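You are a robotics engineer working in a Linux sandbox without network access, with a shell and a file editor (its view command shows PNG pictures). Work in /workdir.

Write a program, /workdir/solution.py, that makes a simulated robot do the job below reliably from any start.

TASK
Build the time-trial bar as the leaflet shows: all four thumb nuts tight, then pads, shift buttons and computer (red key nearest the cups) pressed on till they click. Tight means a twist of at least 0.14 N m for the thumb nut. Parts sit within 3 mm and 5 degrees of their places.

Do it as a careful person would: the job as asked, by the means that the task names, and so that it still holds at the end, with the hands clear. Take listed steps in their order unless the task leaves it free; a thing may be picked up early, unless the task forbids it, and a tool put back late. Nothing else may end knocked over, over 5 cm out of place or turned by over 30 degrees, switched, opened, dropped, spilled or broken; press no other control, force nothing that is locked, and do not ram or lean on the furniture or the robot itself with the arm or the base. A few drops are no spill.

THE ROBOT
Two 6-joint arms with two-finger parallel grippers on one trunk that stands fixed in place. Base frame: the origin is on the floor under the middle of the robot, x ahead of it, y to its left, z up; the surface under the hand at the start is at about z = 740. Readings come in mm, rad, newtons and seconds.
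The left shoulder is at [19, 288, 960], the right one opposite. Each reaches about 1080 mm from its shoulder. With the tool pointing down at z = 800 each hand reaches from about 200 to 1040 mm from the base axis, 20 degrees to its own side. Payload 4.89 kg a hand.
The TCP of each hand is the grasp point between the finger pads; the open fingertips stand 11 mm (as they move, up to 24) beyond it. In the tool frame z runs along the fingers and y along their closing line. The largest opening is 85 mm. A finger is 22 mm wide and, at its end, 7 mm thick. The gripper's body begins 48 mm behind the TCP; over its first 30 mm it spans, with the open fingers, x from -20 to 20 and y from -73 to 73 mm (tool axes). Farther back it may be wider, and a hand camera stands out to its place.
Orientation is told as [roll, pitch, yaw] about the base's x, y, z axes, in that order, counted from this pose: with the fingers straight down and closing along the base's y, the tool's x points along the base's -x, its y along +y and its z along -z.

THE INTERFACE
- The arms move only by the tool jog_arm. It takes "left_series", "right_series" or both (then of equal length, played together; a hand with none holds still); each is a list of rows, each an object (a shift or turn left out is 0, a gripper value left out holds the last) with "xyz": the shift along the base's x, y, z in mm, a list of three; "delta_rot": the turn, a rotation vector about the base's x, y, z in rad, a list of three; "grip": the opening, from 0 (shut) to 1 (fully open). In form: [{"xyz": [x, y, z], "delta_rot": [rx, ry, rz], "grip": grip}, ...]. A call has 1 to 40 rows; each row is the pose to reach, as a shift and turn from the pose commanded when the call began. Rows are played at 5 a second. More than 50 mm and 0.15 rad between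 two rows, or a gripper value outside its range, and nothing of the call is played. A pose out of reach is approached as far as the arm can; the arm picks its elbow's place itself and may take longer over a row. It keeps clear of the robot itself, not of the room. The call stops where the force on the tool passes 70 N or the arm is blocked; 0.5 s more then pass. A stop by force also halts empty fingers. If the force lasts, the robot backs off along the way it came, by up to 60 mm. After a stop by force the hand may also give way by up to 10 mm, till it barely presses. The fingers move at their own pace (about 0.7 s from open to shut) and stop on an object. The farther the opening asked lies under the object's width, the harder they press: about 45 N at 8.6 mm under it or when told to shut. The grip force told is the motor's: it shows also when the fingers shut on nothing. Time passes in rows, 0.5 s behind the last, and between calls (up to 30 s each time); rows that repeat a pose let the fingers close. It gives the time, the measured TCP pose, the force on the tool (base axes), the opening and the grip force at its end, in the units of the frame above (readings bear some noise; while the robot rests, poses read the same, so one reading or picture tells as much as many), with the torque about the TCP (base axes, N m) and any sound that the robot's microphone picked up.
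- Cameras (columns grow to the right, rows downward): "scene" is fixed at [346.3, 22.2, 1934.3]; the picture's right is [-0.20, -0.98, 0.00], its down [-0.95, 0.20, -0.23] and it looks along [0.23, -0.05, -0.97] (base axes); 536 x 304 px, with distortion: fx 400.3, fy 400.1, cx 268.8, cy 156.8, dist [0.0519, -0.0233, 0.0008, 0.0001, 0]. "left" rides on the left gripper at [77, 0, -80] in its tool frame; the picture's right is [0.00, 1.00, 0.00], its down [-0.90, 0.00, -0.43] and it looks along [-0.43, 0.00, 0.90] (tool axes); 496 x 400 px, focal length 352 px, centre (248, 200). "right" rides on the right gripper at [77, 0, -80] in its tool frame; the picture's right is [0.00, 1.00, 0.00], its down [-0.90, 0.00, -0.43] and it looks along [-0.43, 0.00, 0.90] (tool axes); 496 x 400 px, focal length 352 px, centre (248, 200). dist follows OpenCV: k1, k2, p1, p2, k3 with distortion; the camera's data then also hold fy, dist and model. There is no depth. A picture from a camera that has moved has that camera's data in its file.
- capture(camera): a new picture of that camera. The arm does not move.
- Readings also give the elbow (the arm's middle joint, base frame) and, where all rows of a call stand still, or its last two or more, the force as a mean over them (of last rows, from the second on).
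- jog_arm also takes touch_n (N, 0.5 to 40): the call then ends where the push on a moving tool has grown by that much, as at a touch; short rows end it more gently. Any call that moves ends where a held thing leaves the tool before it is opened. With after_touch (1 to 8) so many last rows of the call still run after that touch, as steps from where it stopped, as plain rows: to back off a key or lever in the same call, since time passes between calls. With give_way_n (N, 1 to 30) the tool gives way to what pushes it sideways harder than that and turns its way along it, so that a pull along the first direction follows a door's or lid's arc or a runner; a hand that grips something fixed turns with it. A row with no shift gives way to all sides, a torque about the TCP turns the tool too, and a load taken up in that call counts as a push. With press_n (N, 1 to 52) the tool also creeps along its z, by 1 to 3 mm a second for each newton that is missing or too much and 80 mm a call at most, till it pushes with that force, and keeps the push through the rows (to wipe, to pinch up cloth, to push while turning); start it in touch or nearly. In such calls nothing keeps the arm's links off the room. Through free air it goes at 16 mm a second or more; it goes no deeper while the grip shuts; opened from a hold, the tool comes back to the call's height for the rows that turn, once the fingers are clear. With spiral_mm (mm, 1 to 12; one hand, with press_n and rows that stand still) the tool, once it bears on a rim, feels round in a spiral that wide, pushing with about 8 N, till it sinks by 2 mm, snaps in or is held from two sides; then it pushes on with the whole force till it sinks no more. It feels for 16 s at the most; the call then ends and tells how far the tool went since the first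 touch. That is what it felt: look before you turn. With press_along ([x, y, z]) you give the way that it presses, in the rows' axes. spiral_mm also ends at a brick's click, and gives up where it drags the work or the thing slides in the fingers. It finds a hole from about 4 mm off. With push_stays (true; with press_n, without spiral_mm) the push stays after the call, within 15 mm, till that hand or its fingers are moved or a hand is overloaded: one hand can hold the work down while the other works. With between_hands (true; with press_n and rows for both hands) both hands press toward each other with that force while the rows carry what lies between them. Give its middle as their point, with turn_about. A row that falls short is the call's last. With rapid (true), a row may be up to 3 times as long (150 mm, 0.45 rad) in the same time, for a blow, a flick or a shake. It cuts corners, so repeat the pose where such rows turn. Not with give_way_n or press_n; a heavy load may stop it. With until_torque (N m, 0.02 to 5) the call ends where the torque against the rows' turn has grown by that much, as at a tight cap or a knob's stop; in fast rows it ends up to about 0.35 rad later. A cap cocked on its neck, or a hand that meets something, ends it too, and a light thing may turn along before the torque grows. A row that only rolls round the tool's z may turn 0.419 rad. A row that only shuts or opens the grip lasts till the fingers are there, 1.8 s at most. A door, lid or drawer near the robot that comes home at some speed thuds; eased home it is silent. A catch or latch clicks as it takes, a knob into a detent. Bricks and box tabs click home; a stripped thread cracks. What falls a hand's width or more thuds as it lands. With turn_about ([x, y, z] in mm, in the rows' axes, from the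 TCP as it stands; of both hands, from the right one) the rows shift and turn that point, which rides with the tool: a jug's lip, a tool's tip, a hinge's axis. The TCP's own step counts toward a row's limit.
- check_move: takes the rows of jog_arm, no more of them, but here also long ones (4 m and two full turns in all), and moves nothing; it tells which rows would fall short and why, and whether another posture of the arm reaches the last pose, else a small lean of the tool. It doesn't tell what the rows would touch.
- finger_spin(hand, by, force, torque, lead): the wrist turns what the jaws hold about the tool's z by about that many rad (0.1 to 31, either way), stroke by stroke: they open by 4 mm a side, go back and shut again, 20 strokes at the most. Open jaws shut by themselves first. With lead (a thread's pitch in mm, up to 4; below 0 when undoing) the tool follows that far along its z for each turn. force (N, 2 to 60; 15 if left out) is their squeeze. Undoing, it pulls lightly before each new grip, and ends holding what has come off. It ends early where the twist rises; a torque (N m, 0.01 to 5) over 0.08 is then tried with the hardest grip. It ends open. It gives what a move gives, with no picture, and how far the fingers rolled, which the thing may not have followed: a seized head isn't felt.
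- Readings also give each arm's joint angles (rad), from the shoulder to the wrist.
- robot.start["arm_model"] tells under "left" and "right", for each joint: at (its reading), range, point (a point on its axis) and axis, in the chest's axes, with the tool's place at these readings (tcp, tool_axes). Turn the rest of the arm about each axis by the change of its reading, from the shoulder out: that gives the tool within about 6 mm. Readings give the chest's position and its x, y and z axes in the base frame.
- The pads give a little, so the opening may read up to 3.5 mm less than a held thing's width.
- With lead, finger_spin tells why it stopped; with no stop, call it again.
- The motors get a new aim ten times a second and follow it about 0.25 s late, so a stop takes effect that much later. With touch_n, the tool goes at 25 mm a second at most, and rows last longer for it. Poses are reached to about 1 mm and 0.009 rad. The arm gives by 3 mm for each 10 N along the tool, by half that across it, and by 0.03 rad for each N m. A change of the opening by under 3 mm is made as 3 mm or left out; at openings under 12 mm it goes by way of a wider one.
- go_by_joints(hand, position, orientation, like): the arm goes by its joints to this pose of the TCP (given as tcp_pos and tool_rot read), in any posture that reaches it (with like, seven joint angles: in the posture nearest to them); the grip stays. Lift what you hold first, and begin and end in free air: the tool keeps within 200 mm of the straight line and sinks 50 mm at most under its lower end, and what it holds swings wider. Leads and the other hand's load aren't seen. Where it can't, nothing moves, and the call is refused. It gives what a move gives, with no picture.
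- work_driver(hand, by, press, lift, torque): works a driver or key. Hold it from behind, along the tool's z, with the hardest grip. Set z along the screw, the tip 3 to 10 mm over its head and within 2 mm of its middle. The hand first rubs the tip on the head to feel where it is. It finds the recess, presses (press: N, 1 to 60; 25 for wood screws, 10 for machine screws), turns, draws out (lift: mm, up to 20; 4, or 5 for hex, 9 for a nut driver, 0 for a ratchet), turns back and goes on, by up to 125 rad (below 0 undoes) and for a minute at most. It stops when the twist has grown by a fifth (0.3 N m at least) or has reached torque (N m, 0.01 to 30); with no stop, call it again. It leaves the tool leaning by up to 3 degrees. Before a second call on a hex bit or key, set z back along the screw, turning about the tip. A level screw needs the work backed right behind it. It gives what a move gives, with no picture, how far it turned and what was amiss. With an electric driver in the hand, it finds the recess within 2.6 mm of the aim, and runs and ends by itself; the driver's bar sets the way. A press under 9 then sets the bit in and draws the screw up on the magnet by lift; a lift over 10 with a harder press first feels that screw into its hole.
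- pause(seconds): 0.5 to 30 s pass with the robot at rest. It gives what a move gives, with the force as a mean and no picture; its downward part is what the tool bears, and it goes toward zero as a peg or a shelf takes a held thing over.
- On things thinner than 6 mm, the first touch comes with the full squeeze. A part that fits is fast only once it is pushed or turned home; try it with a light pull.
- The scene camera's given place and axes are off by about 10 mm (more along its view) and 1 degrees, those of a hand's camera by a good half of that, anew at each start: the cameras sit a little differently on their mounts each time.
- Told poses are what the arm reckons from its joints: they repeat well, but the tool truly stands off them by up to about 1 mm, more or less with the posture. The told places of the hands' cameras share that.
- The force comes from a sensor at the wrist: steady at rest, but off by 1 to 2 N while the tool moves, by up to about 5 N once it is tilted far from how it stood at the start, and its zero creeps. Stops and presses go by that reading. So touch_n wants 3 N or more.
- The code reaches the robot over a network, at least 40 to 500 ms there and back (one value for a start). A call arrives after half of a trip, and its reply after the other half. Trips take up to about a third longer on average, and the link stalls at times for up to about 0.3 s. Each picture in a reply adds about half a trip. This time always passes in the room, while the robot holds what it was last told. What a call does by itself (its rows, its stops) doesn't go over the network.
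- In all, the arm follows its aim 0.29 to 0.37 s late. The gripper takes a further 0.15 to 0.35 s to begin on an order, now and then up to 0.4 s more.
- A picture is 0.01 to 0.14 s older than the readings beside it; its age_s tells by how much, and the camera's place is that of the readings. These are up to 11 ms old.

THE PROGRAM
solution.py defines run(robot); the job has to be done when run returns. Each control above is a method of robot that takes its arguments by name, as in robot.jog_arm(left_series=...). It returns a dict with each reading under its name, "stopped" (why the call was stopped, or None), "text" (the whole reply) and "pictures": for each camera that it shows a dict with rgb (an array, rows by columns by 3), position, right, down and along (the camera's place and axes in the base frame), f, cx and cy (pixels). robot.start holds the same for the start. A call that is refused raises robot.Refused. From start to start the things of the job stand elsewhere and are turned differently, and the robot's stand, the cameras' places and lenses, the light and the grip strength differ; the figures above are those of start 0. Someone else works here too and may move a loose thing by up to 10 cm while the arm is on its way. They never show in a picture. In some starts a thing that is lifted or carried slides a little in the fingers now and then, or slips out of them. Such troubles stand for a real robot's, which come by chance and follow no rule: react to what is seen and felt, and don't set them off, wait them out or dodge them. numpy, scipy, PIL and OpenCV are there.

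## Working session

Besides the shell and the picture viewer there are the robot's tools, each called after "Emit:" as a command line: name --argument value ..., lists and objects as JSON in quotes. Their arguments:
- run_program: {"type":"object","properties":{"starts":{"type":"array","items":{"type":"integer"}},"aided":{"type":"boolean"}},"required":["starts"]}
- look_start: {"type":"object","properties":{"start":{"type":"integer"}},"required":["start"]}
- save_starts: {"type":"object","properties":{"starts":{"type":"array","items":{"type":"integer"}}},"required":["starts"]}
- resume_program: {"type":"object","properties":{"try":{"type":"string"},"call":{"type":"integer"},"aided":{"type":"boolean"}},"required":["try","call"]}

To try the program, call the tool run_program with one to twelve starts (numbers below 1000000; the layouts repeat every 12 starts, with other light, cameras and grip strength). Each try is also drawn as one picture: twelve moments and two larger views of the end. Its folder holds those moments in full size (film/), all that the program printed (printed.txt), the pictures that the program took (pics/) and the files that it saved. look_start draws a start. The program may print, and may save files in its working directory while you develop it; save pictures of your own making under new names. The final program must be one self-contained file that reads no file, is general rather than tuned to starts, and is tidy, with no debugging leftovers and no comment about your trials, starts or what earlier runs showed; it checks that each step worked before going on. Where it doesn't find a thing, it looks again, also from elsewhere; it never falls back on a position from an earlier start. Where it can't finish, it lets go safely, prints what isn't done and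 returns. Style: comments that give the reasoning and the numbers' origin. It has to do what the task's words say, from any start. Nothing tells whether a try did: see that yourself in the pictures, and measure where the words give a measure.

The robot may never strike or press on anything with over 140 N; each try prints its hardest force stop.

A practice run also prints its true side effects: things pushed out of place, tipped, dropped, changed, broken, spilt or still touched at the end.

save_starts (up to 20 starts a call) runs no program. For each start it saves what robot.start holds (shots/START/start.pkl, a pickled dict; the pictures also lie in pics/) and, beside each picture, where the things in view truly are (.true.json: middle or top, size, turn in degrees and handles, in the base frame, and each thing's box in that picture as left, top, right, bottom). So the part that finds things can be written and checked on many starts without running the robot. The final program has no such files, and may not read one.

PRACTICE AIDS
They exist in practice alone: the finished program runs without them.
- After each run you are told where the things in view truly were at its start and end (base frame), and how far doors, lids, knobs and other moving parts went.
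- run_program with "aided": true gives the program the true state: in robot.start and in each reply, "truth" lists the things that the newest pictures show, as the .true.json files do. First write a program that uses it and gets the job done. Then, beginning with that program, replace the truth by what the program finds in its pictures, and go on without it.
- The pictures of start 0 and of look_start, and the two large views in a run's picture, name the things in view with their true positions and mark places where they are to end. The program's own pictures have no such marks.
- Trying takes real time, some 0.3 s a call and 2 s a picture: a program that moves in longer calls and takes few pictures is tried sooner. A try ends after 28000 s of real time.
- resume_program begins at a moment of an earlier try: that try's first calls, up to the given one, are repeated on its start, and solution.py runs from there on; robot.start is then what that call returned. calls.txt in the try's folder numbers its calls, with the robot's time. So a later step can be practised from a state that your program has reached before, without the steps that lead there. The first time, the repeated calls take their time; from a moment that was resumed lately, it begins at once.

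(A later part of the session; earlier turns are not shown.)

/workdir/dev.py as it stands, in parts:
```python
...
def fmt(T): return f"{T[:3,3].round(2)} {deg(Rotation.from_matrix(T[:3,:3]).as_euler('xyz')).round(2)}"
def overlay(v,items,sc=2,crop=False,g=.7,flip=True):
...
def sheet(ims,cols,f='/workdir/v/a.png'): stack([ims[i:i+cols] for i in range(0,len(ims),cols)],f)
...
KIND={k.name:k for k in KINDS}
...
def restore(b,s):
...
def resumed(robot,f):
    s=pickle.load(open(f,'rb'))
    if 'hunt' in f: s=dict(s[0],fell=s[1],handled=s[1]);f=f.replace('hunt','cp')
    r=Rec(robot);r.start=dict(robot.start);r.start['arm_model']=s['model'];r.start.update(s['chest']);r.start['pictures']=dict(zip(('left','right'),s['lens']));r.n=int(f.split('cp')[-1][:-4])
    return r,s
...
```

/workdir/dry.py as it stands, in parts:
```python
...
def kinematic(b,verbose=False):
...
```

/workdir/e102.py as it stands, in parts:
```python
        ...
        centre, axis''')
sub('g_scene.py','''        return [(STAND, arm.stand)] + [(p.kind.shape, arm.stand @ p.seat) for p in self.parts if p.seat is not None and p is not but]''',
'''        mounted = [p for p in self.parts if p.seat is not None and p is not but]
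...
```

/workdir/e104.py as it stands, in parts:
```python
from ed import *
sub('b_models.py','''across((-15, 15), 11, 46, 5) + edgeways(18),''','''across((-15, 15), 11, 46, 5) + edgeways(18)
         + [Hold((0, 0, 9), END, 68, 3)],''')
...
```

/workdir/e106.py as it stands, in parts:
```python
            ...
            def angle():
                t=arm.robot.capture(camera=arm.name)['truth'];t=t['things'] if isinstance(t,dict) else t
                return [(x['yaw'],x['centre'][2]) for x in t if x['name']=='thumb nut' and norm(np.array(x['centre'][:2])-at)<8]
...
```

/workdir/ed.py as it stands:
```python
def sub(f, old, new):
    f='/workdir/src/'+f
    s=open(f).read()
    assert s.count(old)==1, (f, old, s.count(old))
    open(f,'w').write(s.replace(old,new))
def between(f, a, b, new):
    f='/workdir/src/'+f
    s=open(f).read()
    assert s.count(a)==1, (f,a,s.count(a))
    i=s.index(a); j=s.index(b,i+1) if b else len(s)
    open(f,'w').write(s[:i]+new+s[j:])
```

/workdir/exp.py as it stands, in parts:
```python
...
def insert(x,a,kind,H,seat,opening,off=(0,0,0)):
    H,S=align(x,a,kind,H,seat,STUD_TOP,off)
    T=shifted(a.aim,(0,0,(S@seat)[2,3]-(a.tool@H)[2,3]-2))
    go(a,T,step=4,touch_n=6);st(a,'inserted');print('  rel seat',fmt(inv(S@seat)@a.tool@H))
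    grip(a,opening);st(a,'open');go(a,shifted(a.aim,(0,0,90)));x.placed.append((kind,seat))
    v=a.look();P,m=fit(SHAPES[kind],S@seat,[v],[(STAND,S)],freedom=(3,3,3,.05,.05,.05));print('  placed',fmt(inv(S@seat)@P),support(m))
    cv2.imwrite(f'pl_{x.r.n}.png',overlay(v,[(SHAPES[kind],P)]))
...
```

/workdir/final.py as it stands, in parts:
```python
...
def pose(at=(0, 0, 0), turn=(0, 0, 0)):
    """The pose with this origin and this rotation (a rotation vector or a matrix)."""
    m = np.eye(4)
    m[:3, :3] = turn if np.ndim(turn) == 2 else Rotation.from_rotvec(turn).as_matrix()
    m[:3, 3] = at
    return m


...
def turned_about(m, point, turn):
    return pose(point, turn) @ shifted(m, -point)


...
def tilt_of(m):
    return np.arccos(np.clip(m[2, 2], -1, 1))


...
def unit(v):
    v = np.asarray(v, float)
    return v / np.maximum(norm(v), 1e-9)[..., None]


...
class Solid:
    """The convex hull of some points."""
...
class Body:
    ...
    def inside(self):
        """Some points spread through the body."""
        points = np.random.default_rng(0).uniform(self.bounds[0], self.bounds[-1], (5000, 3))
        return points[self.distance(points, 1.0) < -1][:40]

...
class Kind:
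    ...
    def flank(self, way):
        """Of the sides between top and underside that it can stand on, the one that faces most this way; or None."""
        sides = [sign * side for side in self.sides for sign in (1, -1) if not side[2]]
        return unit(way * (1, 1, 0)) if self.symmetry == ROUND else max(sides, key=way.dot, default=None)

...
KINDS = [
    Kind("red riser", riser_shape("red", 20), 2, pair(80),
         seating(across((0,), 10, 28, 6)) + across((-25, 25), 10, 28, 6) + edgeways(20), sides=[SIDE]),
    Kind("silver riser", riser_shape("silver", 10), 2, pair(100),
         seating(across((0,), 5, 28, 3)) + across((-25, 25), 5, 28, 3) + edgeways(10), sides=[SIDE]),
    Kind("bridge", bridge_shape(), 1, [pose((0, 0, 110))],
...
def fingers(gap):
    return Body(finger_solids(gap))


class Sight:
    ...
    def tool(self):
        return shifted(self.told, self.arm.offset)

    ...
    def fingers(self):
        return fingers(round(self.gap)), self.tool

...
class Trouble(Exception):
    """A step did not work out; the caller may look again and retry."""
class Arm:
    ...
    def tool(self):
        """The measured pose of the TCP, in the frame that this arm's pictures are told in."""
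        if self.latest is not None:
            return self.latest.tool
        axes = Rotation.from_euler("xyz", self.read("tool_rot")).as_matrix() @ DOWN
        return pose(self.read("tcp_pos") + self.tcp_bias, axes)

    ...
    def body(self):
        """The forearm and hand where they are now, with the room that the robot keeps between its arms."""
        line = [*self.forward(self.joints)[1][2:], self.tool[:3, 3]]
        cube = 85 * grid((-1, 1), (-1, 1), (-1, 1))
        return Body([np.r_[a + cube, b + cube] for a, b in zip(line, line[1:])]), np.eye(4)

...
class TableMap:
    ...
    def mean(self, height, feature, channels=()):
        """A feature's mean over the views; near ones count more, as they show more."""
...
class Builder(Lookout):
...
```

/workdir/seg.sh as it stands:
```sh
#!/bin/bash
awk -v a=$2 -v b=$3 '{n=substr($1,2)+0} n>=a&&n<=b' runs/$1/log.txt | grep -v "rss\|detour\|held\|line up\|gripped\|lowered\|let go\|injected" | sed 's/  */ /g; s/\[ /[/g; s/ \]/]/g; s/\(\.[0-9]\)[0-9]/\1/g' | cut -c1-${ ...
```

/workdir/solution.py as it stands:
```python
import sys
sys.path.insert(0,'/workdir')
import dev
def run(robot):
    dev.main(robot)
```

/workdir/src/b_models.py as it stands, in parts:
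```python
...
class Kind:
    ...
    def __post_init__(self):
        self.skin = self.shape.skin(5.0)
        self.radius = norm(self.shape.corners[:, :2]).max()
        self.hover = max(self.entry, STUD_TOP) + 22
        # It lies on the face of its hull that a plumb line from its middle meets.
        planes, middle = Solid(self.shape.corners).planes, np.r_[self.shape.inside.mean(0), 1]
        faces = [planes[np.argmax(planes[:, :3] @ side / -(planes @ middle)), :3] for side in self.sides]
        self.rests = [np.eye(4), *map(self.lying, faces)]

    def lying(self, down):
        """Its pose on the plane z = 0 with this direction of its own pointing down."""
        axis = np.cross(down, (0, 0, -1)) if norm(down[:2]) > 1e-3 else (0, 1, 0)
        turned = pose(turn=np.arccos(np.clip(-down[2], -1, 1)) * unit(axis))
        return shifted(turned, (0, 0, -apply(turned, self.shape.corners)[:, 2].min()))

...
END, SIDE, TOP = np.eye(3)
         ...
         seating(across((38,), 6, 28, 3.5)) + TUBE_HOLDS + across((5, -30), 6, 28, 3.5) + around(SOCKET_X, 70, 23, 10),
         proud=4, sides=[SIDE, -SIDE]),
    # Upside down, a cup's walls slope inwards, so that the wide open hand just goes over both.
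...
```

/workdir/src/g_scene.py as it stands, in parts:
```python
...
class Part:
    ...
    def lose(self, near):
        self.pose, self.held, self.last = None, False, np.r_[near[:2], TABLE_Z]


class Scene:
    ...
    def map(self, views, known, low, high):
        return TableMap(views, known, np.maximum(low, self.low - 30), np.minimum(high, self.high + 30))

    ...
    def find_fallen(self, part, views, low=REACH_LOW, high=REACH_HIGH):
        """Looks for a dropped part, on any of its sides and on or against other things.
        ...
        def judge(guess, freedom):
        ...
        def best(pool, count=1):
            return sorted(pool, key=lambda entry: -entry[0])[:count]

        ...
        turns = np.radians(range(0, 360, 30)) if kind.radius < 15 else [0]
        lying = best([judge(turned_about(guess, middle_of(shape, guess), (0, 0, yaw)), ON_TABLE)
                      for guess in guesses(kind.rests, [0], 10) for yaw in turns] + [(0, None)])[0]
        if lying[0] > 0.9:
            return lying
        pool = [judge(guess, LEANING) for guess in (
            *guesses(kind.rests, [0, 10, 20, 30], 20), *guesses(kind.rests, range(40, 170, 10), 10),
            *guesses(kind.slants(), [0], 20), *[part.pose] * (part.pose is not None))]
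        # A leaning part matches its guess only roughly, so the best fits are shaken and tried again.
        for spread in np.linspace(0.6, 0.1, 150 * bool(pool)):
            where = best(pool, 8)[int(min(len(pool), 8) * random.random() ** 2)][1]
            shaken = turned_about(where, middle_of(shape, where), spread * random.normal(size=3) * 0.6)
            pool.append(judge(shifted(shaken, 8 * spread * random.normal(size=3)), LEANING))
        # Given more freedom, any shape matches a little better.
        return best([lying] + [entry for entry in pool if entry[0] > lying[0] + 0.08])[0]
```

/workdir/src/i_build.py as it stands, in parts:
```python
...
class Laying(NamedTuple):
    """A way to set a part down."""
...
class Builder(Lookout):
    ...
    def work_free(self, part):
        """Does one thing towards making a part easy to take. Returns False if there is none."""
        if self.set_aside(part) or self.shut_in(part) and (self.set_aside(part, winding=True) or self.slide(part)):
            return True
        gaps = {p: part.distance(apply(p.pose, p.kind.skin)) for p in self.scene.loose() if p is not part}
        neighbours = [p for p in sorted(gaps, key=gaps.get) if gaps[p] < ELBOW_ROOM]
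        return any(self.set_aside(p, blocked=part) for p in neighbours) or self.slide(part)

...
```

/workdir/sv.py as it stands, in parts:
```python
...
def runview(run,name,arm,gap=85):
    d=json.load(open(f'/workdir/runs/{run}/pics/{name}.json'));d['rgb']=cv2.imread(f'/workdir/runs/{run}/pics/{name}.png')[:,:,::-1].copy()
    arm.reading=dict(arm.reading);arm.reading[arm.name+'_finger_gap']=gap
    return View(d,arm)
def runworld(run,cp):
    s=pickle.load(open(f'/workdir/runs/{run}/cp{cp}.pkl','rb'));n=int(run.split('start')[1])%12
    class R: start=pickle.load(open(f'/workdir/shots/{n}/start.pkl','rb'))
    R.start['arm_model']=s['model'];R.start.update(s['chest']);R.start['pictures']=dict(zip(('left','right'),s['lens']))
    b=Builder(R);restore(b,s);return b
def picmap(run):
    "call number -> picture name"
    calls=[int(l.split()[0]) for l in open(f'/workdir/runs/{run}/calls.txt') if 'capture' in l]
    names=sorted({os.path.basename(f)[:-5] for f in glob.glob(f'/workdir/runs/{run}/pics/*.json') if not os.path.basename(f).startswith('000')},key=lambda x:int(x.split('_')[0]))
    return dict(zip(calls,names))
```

View /workdir/v/a.png

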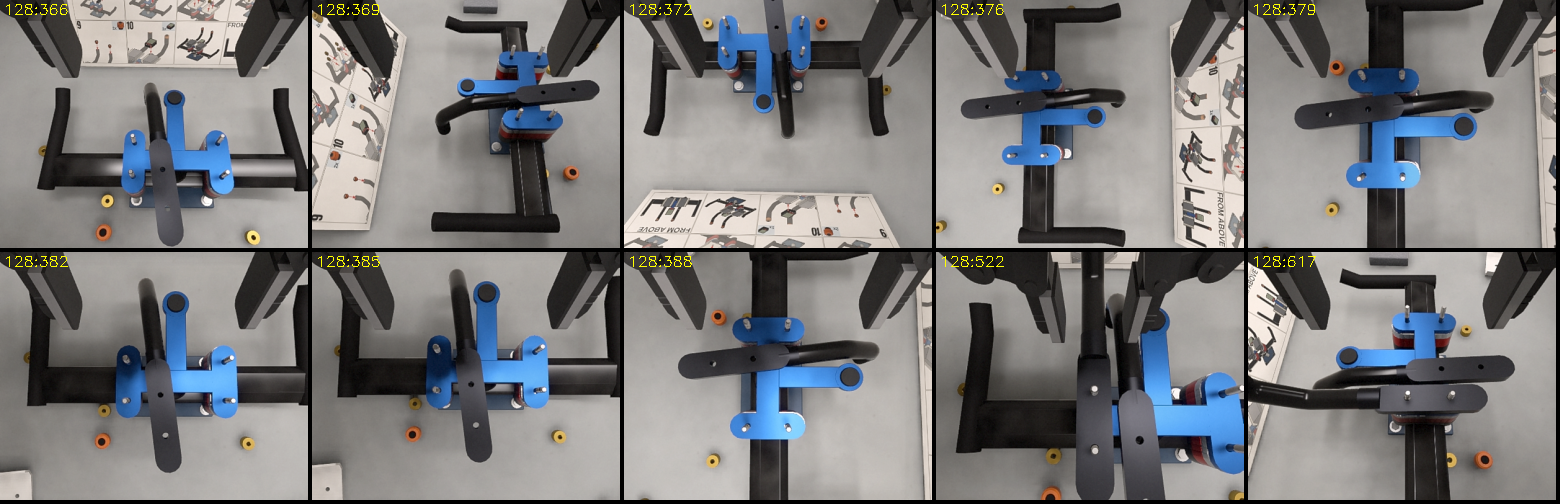

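```bash
cd /workdir && cat t63.py; cat t90.py; grep -n "def turned_about" -A6 src/a_geom.py; grep -n "def pose" -A8 src/a_geom.py; cat exp_camp.py; cat camp.py
```

```text
from drops import *
dev.note=lambda *a:None
ims=[];extra=[];ps=None
for s,i,d,b,part,views in cases(map(int,sys.argv[2:])):
    if s!=ps: extra=[];ps=s
    for k,T in extra:
        q=next(p for p in b.scene.parts if p.kind is k and p.pose is None and p is not part);q.pose=T
    t0=time.time();bel,where=b.scene.find_fallen(part,views,part.last[:2]-300,part.last[:2]+300)
    if where is not None:
        part.pose=where
        if bel>.7: extra.append((part.kind,where))
        v=best_views(views,part.kind.shape,part.pose,b.scene.shapes(views[0].arm,part),1)[0]
        h=28 if part.kind.radius<15 else 70
        ims.append(label(cv2.resize(crop(v,[(part.kind.shape,part.pose)],part.middle,h,3 if h<30 else 2),(170,170)),f'{s}/{i} {bel:.2f}'))
        print(s,i,d['kind'],f'{bel:.2f}',(inv(b.arms[0].stand)@np.r_[part.middle,1])[:3].round(),int(deg(tilt_of(part.pose))),f'{time.time()-t0:.0f}s',flush=True)
    else: print(s,i,d['kind'],'NONE',flush=True)
sheet(ims,7,f'v/{sys.argv[1]}.png')
# righting plans for fallen parts, kinematically
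from dry import *
def hunt_world(run,n):
    s,fell,i=pickle.load(open(f'runs/{run}/hunt{n}.pkl','rb'));pickle.dump(s,open(f'runs/{run}/cp{n}.pkl','wb'))
    b=runworld(run,n)
    for p,f in zip(b.scene.parts,fell): p.fell=f;p.handled=f
    return b,b.scene.parts[i]
if __name__=='__main__':
  rng=np.random.default_rng(int(sys.argv[2]))
  for trial in range(int(sys.argv[3])):
    b,part=hunt_world('037_start107',644);kinematic(b);sc=b.scene;S=b.arms[0].stand
    part=next(p for p in sc.parts if p.kind.name==sys.argv[1].replace('_',' ') and p.seat is None) if sys.argv[1]!='cup' else part
    kind=part.kind;rest=kind.rests[int(sys.argv[4])]
    while True:
        part.pose=flat(S[0,3]+rng.uniform(-200,280),S[1,3]+rng.uniform(-450,450),740,rng.uniform(0,6.3))@rest
        if sc.space(b.arms[0],part).distance(apply(part.pose,kind.skin),20)>10: break
    part.fell=True;print((part.middle-S[:3,3]).round(),round(deg(yaw_of(part.pose))),end=': ')
    for k in range(3):
        t0=time.time();ok=b.work_free(part)
        if not ok: print('STUCK',end='');break
        t=deg(tilt_of(part.pose));print(f'->{t:.0f} {part.middle[:2].round()} {time.time()-t0:.0f}s',end=' ')
        if t<5: break
        if t<80: break
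        part.fell=True
    print(flush=True)
57:def turned_about(m, point, turn):
58-    return pose(point, turn) @ shifted(m, -point)
59-
60-
61-def at_height(m, z):
62-    return pose((*m[:2, 3], z), m[:3, :3])
63-
28:def pose(at=(0, 0, 0), turn=(0, 0, 0)):
29-    """The pose with this origin and this rotation (a rotation vector or a matrix)."""
30-    m = np.eye(4)
31-    m[:3, :3] = turn if np.ndim(turn) == 2 else Rotation.from_rotvec(turn).as_matrix()
32-    m[:3, 3] = at
33-    return m
34-
35-
36-def flat(x, y, z, yaw=0.0):
import sys; sys.path.insert(0,'/workdir')
from dev import *
import dev
def run(robot):
    rng=np.random.default_rng(int(abs(robot.start['left_tcp_pos'][0]*100)));done=set();plain=Builder.carry;dev.print=lambda *a:None;res=[]
    def carry(b,goal):
        part,g=b.carried;arm=g.arm;to_seat=norm((goal-arm.stand)[:2,3])<230 and goal[2,3]>880
        if part not in done and (to_seat or rng.random()<.2):
            done.add(part)
            rows=next(b.scene.space(arm).routes(goal,b.load()),None)
            if rows and len(rows)>5 and rng.random()<(.5 if 'riser' in part.kind.name else .9):
                k=int(rng.integers(1,len(rows)-2));R=arm.as_rows(rows[:k+3]);R[k]['grip']=min(1,(g.hold.width+12)/85);arm.jog(R)
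                note('INJECT',part.kind.name,k,len(rows));res.append(part.kind.name[:3]);raise Trouble('injected drop')
        return plain(b,goal)
    Builder.carry=carry
    hunt=Builder.hunt
    def hunt2(b,part):
        pickle.dump((state(b),[p.fell for p in b.scene.parts],b.scene.parts.index(part)),open(f'hunt{dev._R[0].n}.pkl','wb'));note('HUNT',part.kind.name);hunt(b,part)
    Builder.hunt=hunt2
    fill=Builder.fill
    def fill2(b,kind,seat):
        try: fill(b,kind,seat)
        except Trouble as e:
            note('FAILED',e);res.append('FAIL:'+kind.name)
            if kind.fastening=='stack': raise
    Builder.fill=fill2;dev.ATTEMPTS=15
    dev.main(robot);print(' '.join(res))
import sys,re,glob
for f in sorted(glob.glob(f'/workdir/runs/{sys.argv[1]}_start*/log.txt')):
    L=open(f).read().split('\n');out=[];cur=None
    for l in L:
        m=re.match(r'\[(\d+) ',l)
        if not m: continue
        if 'DROPPED' in l: cur=[l.split('DROPPED ')[1].split(' [')[0][:3]+m[1]+':'];out.append(cur)
        elif cur is not None:
            for key,c in(('HUNT','H'),('confirm NOT','x'),('confirm','c'),('  set down','s'),('dragged','d'),('FAILED','FAIL'),('TROUBLE injected',''),('TROUBLE','!'),('STEP','.')):
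                if key in l: cur.append(c);break
    print(f.split('/')[-2][4:],' '.join(''.join(c).rstrip('.') for c in out))
```

```bash
cd /workdir && python3 - <<'E'
from ed import *
sub('g_scene.py','''        # A leaning part matches its guess only roughly''','''        # One that has come down on the bar may hang there rolled over by any angle.
        rolls = [turned_about(np.eye(4), kind.holds[0].centre * TOP, roll * END) for roll in np.radians(range(30, 360, 30))]
        pool += [judge(where @ roll, LEANING) for _, where in best(pool, 4) for roll in rolls]
        # A leaning part matches its guess only roughly''')
sub('b_models.py','proud=4, sides=[SIDE, -SIDE]),','proud=4, sides=[SIDE, -SIDE, TOP]),')
sub('b_models.py','''        # It lies on the face of its hull that a plumb line from its middle meets.
        planes, middle = Solid(self.shape.corners).planes, np.r_[self.shape.inside.mean(0), 1]
        faces = [planes[np.argmax(planes[:, :3] @ side / -(planes @ middle)), :3] for side in self.sides]
        self.rests = [np.eye(4), *map(self.lying, faces)]
''','''        self.hull = Solid(self.shape.corners).planes
        self.rests = [np.eye(4)] + [self.lying(self.settled(side)) for side in self.sides]

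    def settled(self, down):
        """The face of its hull that it comes to lie on: the one that a plumb line from its middle meets."""
        middle = np.r_[self.shape.inside.mean(0), 1]
        return self.hull[np.argmax(self.hull[:, :3] @ down / -(self.hull @ middle)), :3]
''')
E
cat > t101.py <<'E'
from sv import *
import dev
run='049_start128';pm=picmap(run);b=runworld(run,339);K=KIND['extension']
print([ (K.settled(unit(d)).round(2)) for d in [(0,0,1),(0,.3,1),(0,1,1),(0,1.3,1),(0,1,0),(0,1,-.5),(0,1,-1),(0,.5,-1)]],K.shape.inside.mean(0))
part=next(p for p in b.scene.parts if p.kind is K and p.pose[1,3]<0);part.lose(np.array([627,-60.]));part.fell=part.handled=True
ims=[]
for cs in ((366,369,372,376),(379,382),(385,388)):
    views=[runview(run,pm[c],b.arms[0 if 'left' in pm[c] else 1]) for c in cs]
    t0=time.time();r=300 if len(cs)>2 else K.radius+40
    bel,where=b.scene.find_fallen(part,views,part.last[:2]-r,part.last[:2]+r);print(bel,fmt(where),time.time()-t0);part.pose=where
    ims.append(overlay(views[-1],[(K.shape,where)],sc=1))
sheet(ims,3)
E
python3 t101.py
```

```text
[array([-0.33, -0.  ,  0.95]), array([0.  , 1.  , 0.03]), array([0.02, 1.  , 0.  ]), array([0.02, 1.  , 0.  ]), array([0.02, 1.  , 0.  ]), array([0.02, 1.  , 0.  ]), array([ 0.05,  0.99, -0.09]), array([ 0.09,  0.7 , -0.7 ])] [83.94  1.49 20.94]
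0.9333761901828544 [562.04 -69.09 870.41] [-179.93    0.52    6.89] 95.42198896408081
0.9468187877754459 [562.17 -69.19 870.17] [-179.79    0.57    6.88] 66.34490633010864
0.9179123642863393 [561.98 -69.07 870.11] [-179.87    0.55    6.9 ] 63.56207227706909
```

```bash
cd /workdir && grep -n "def layings" -A18 src/i_build.py && grep -n "def flank" -A5 src/b_models.py && grep -n "rolls" src/g_scene.py
```

```text
79:def layings(kind, held):
80-    """The ways to set down a part that is held so, the best first.
81-
82-    The fingers lean by 60 degrees at most. A fallen part that doesn't come upright so is turned
83-    as far as it goes and left to topple, or else stood on its flank for a second go.
84-    """
85-    fingers = held[2, :3]
86-    askew, axis = np.arccos(np.clip(-fingers[2], -1, 1)), unit(np.cross(-TOP, fingers))
87-    ways = [Laying(15 * tilt, kind.lying(Rotation.from_rotvec(tilt * axis).apply(-TOP)), False)
88-            for tilt in np.unique(np.maximum(askew - np.radians((60, 48, 36, 24)), 0))]
89-    flank = kind.flank(fingers)
90-    if flank is not None and flank @ fingers > 0.5 and fingers[2] > 0:
91-        ways.append(Laying(10, kind.lying(flank), True))
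92-    return sorted(ways, key=lambda way: way.cost)
93-
94-
95-def can_right(spaces, kind, where):
96-    """Whether a part on its flank can be pinched with the fingers within 56 degrees of its own downward way."""
97-    return any(plan_grasp(space, kind, where, tool, hold, False)
173:    def flank(self, way):
174-        """Of the sides between top and underside that it can stand on, the one that faces most this way; or None."""
175-        sides = [sign * side for side in self.sides for sign in (1, -1) if not side[2]]
176-        return unit(way * (1, 1, 0)) if self.symmetry == ROUND else max(sides, key=way.dot, default=None)
177-
178-    def slants(self):
206:        rolls = [turned_about(np.eye(4), kind.holds[0].centre * TOP, roll * END) for roll in np.radians(range(30, 360, 30))]
207:        pool += [judge(where @ roll, LEANING) for _, where in best(pool, 4) for roll in rolls]
```

```bash
cd /workdir && python3 - <<'E'
from ed import *
sub('i_build.py','''    if flank is not None and flank @ fingers > 0.5 and fingers[2] > 0:
        ways.append(Laying(10, kind.lying(flank), True))
''','''    if flank is not None and fingers[2] > 0:
        if flank @ fingers > 0.5:
            ways.append(Laying(10, kind.lying(flank), True))
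        # A narrow part on its back needs a lean of only 40 degrees to roll onto its flank.
        tipped = unit(kind.settled(TOP) + 0.85 * flank)
        if tipped @ fingers > 0.5 and kind.settled(tipped) @ flank > 0.9:
            ways.append(Laying(11, kind.lying(tipped), False))
''')
sub('g_scene.py','''        rolls = [turned_about(np.eye(4), kind.holds[0].centre * TOP, roll * END) for roll in np.radians(range(30, 360, 30))]
''','''        rolls = [turned_about(np.eye(4), kind.holds[0].centre * TOP, k * np.pi / 6 * END) for k in range(1, 12)]
''')
E
cat > t102.py <<'E'
from dry import *
for k in KINDS:
    for f in (SIDE,END):
        t=unit(k.settled(TOP)+.85*f);print(k.name[:6],int(k.settled(t)@f>.9),end='; ')
print()
b=runworld('049_start128',339);kinematic(b,True);K=KIND['extension']
part=next(p for p in b.scene.parts if p.kind is K and p.pose[1,3]<0);part.fell=part.handled=True
part.pose=pose((562,-69,870.3),Rotation.from_euler('xyz',(180,.5,6.9),degrees=True).as_matrix())
print(b.work_free(part),fmt(part.pose),deg(tilt_of(b.busy.aim)))
E
python3 t102.py; python3 t90.py extension 1 6 3; python3 make.py
```

```text
red ri 0; red ri 0; silver 0; silver 0; bridge 0; bridge 0; extens 1; extens 0; cup 0; cup 0; thumb  0; thumb  0; pad 0; pad 0; shift  0; shift  0; comput 0; comput 0; 
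    set aside extension [562.  -69.  870.3] [180.    0.5   6.9] 45 True
[extension left [-30.0, 0.0, 6.0] t0 r7.6]      detour 2
      take extension left hold[-30.0, 0.0, 6.0] tilt 0.00 room 7.62 1
      gripped 28.00 0.1 [0. 0. 0.] [0. 0. 0.] [0. 0. 0.]
>True [ 436.17 -146.33  769.77] [-138.04  -14.38  -98.58] 135.90193837805205
never used run
never used __post_init__
2562 lines; longest 120 ; >120: 0Traceback (most recent call last):
  File "/workdir/t90.py", line 12, in <module>
    part=next(p for p in sc.parts if p.kind.name==sys.argv[1].replace('_',' ') and p.seat is None) if sys.argv[1]!='cup' else part
         ~~~~^^^^^^^^^^^^^^^^^^^^^^^^^^^^^^^^^^^^^^^^^^^^^^^^^^^^^^^^^^^^^^^^^^^^^^^^^^^^^^^^^^^^^
StopIteration
```

```bash
cd /workdir && sed -n 356,362p runs/049_start128/calls.txt; cat > e107.py <<'E'
import sys; sys.path.insert(0,'/workdir')
from dev import *
import dev
def run(robot):
    r,s=resumed(robot,'/workdir/runs/049_start128/cp339.pkl');r.n=358
    def survey(b):
        restore(b,s);b.busy=b.arms[1];b.scene.parked[b.arms[0]]=b.arms[0].body()
        part=next(p for p in b.scene.parts if p.kind.name=='extension' and p.pose[1,3]<0)
        part.lose(b.busy.tool[:3,3]);part.fell=part.handled=True
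    Builder.survey=survey
    fill=Builder.fill
    def fill2(b,kind,seat):
        if kind.name=='cup': raise Trouble('enough')
        fill(b,kind,seat)
    Builder.fill=fill2
    dev.run(r)
E
cp e107.py solution.py
```

```text
356 607.8 s check_move
357 611.6 s jog_arm
358 612.6 s jog_arm
359 612.8 s check_move
360 614.8 s jog_arm
361 615.2 s check_move
362 619.2 s jog_arm
```

Emit:
resume_program --try "049_start128" --call 358

```text
start 128: the program ran to its end; ended at 1068 s after 187 calls; force stops 0; side effects: none; picture: runs/050_start128/film.png
truly, at the start (base frame, mm): tall red riser middle [727.0, 174.0, 750.0], turned -54.0 degrees; tall red riser middle [667.0, -230.0, 750.0], turned 167.0 degrees; short silver riser middle [619.0, 238.0, 745.0], turned -92.0 degrees; short silver riser middle [856.0, -476.0, 745.0], turned -106.0 degrees; blue bridge middle [732.0, -22.0, 746.0], turned -87.0 degrees; bar extension middle [583.0, 447.0, 782.0], turned -105.0 degrees; bar extension middle [675.0, -340.0, 782.0], turned -83.0 degrees; white arm cup middle [424.0, 180.0, 750.0], turned 5.0 degrees; white arm cup middle [394.0, -390.0, 750.0], turned 78.0 degrees; thumb nut middle [647.0, 146.0, 746.0], turned -169.0 degrees; thumb nut middle [508.0, -210.0, 746.0], turned 94.0 degrees; grey arm pad middle [805.0, 359.0, 750.0], turned 157.0 degrees; orange shift button middle [677.0, 308.0, 752.0], turned -49.0 degrees; thumb nut middle [560.0, 21.0, 746.0], turned -20.0 degrees; thumb nut middle [398.0, -280.0, 746.0], turned -25.0 degrees; grey arm pad middle [659.0, -424.0, 750.0], turned -92.0 degrees
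truly, at the end (base frame, mm): tall red riser middle [600.0, -140.0, 830.0], turned 90.0 degrees; short silver riser middle [600.0, -140.0, 845.0], turned -90.0 degrees; blue bridge middle [633.0, -86.0, 856.0], turned -90.0 degrees; bar extension middle [666.0, -30.0, 899.0], turned -90.0 degrees; bar extension middle [666.0, -140.0, 899.0], turned -90.0 degrees; white arm cup middle [424.0, 180.0, 750.0], turned 5.0 degrees; white arm cup middle [394.0, -390.0, 750.0], turned 78.0 degrees; thumb nut middle [647.0, 146.0, 746.0], turned -169.0 degrees; thumb nut middle [508.0, -210.0, 746.0], turned 94.0 degrees; grey arm pad middle [805.0, 359.0, 750.0], turned 157.0 degrees; orange shift button middle [677.0, 308.0, 752.0], turned -49.0 degrees; thumb nut middle [560.0, 21.0, 746.0], turned -20.0 degrees; thumb nut middle [398.0, -280.0, 746.0], turned -25.0 degrees; grey arm pad middle [659.0, -424.0, 750.0], turned -92.0 degrees; orange shift button middle [513.0, 21.0, 752.0], turned 52.0 degrees; bike computer middle [726.0, -498.0, 749.0], turned 102.0 degrees
Given up: enough.
Not mounted: cup, cup, thumb nut, thumb nut, thumb nut, thumb nut, pad, pad, shift button, shift button, computer.
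```

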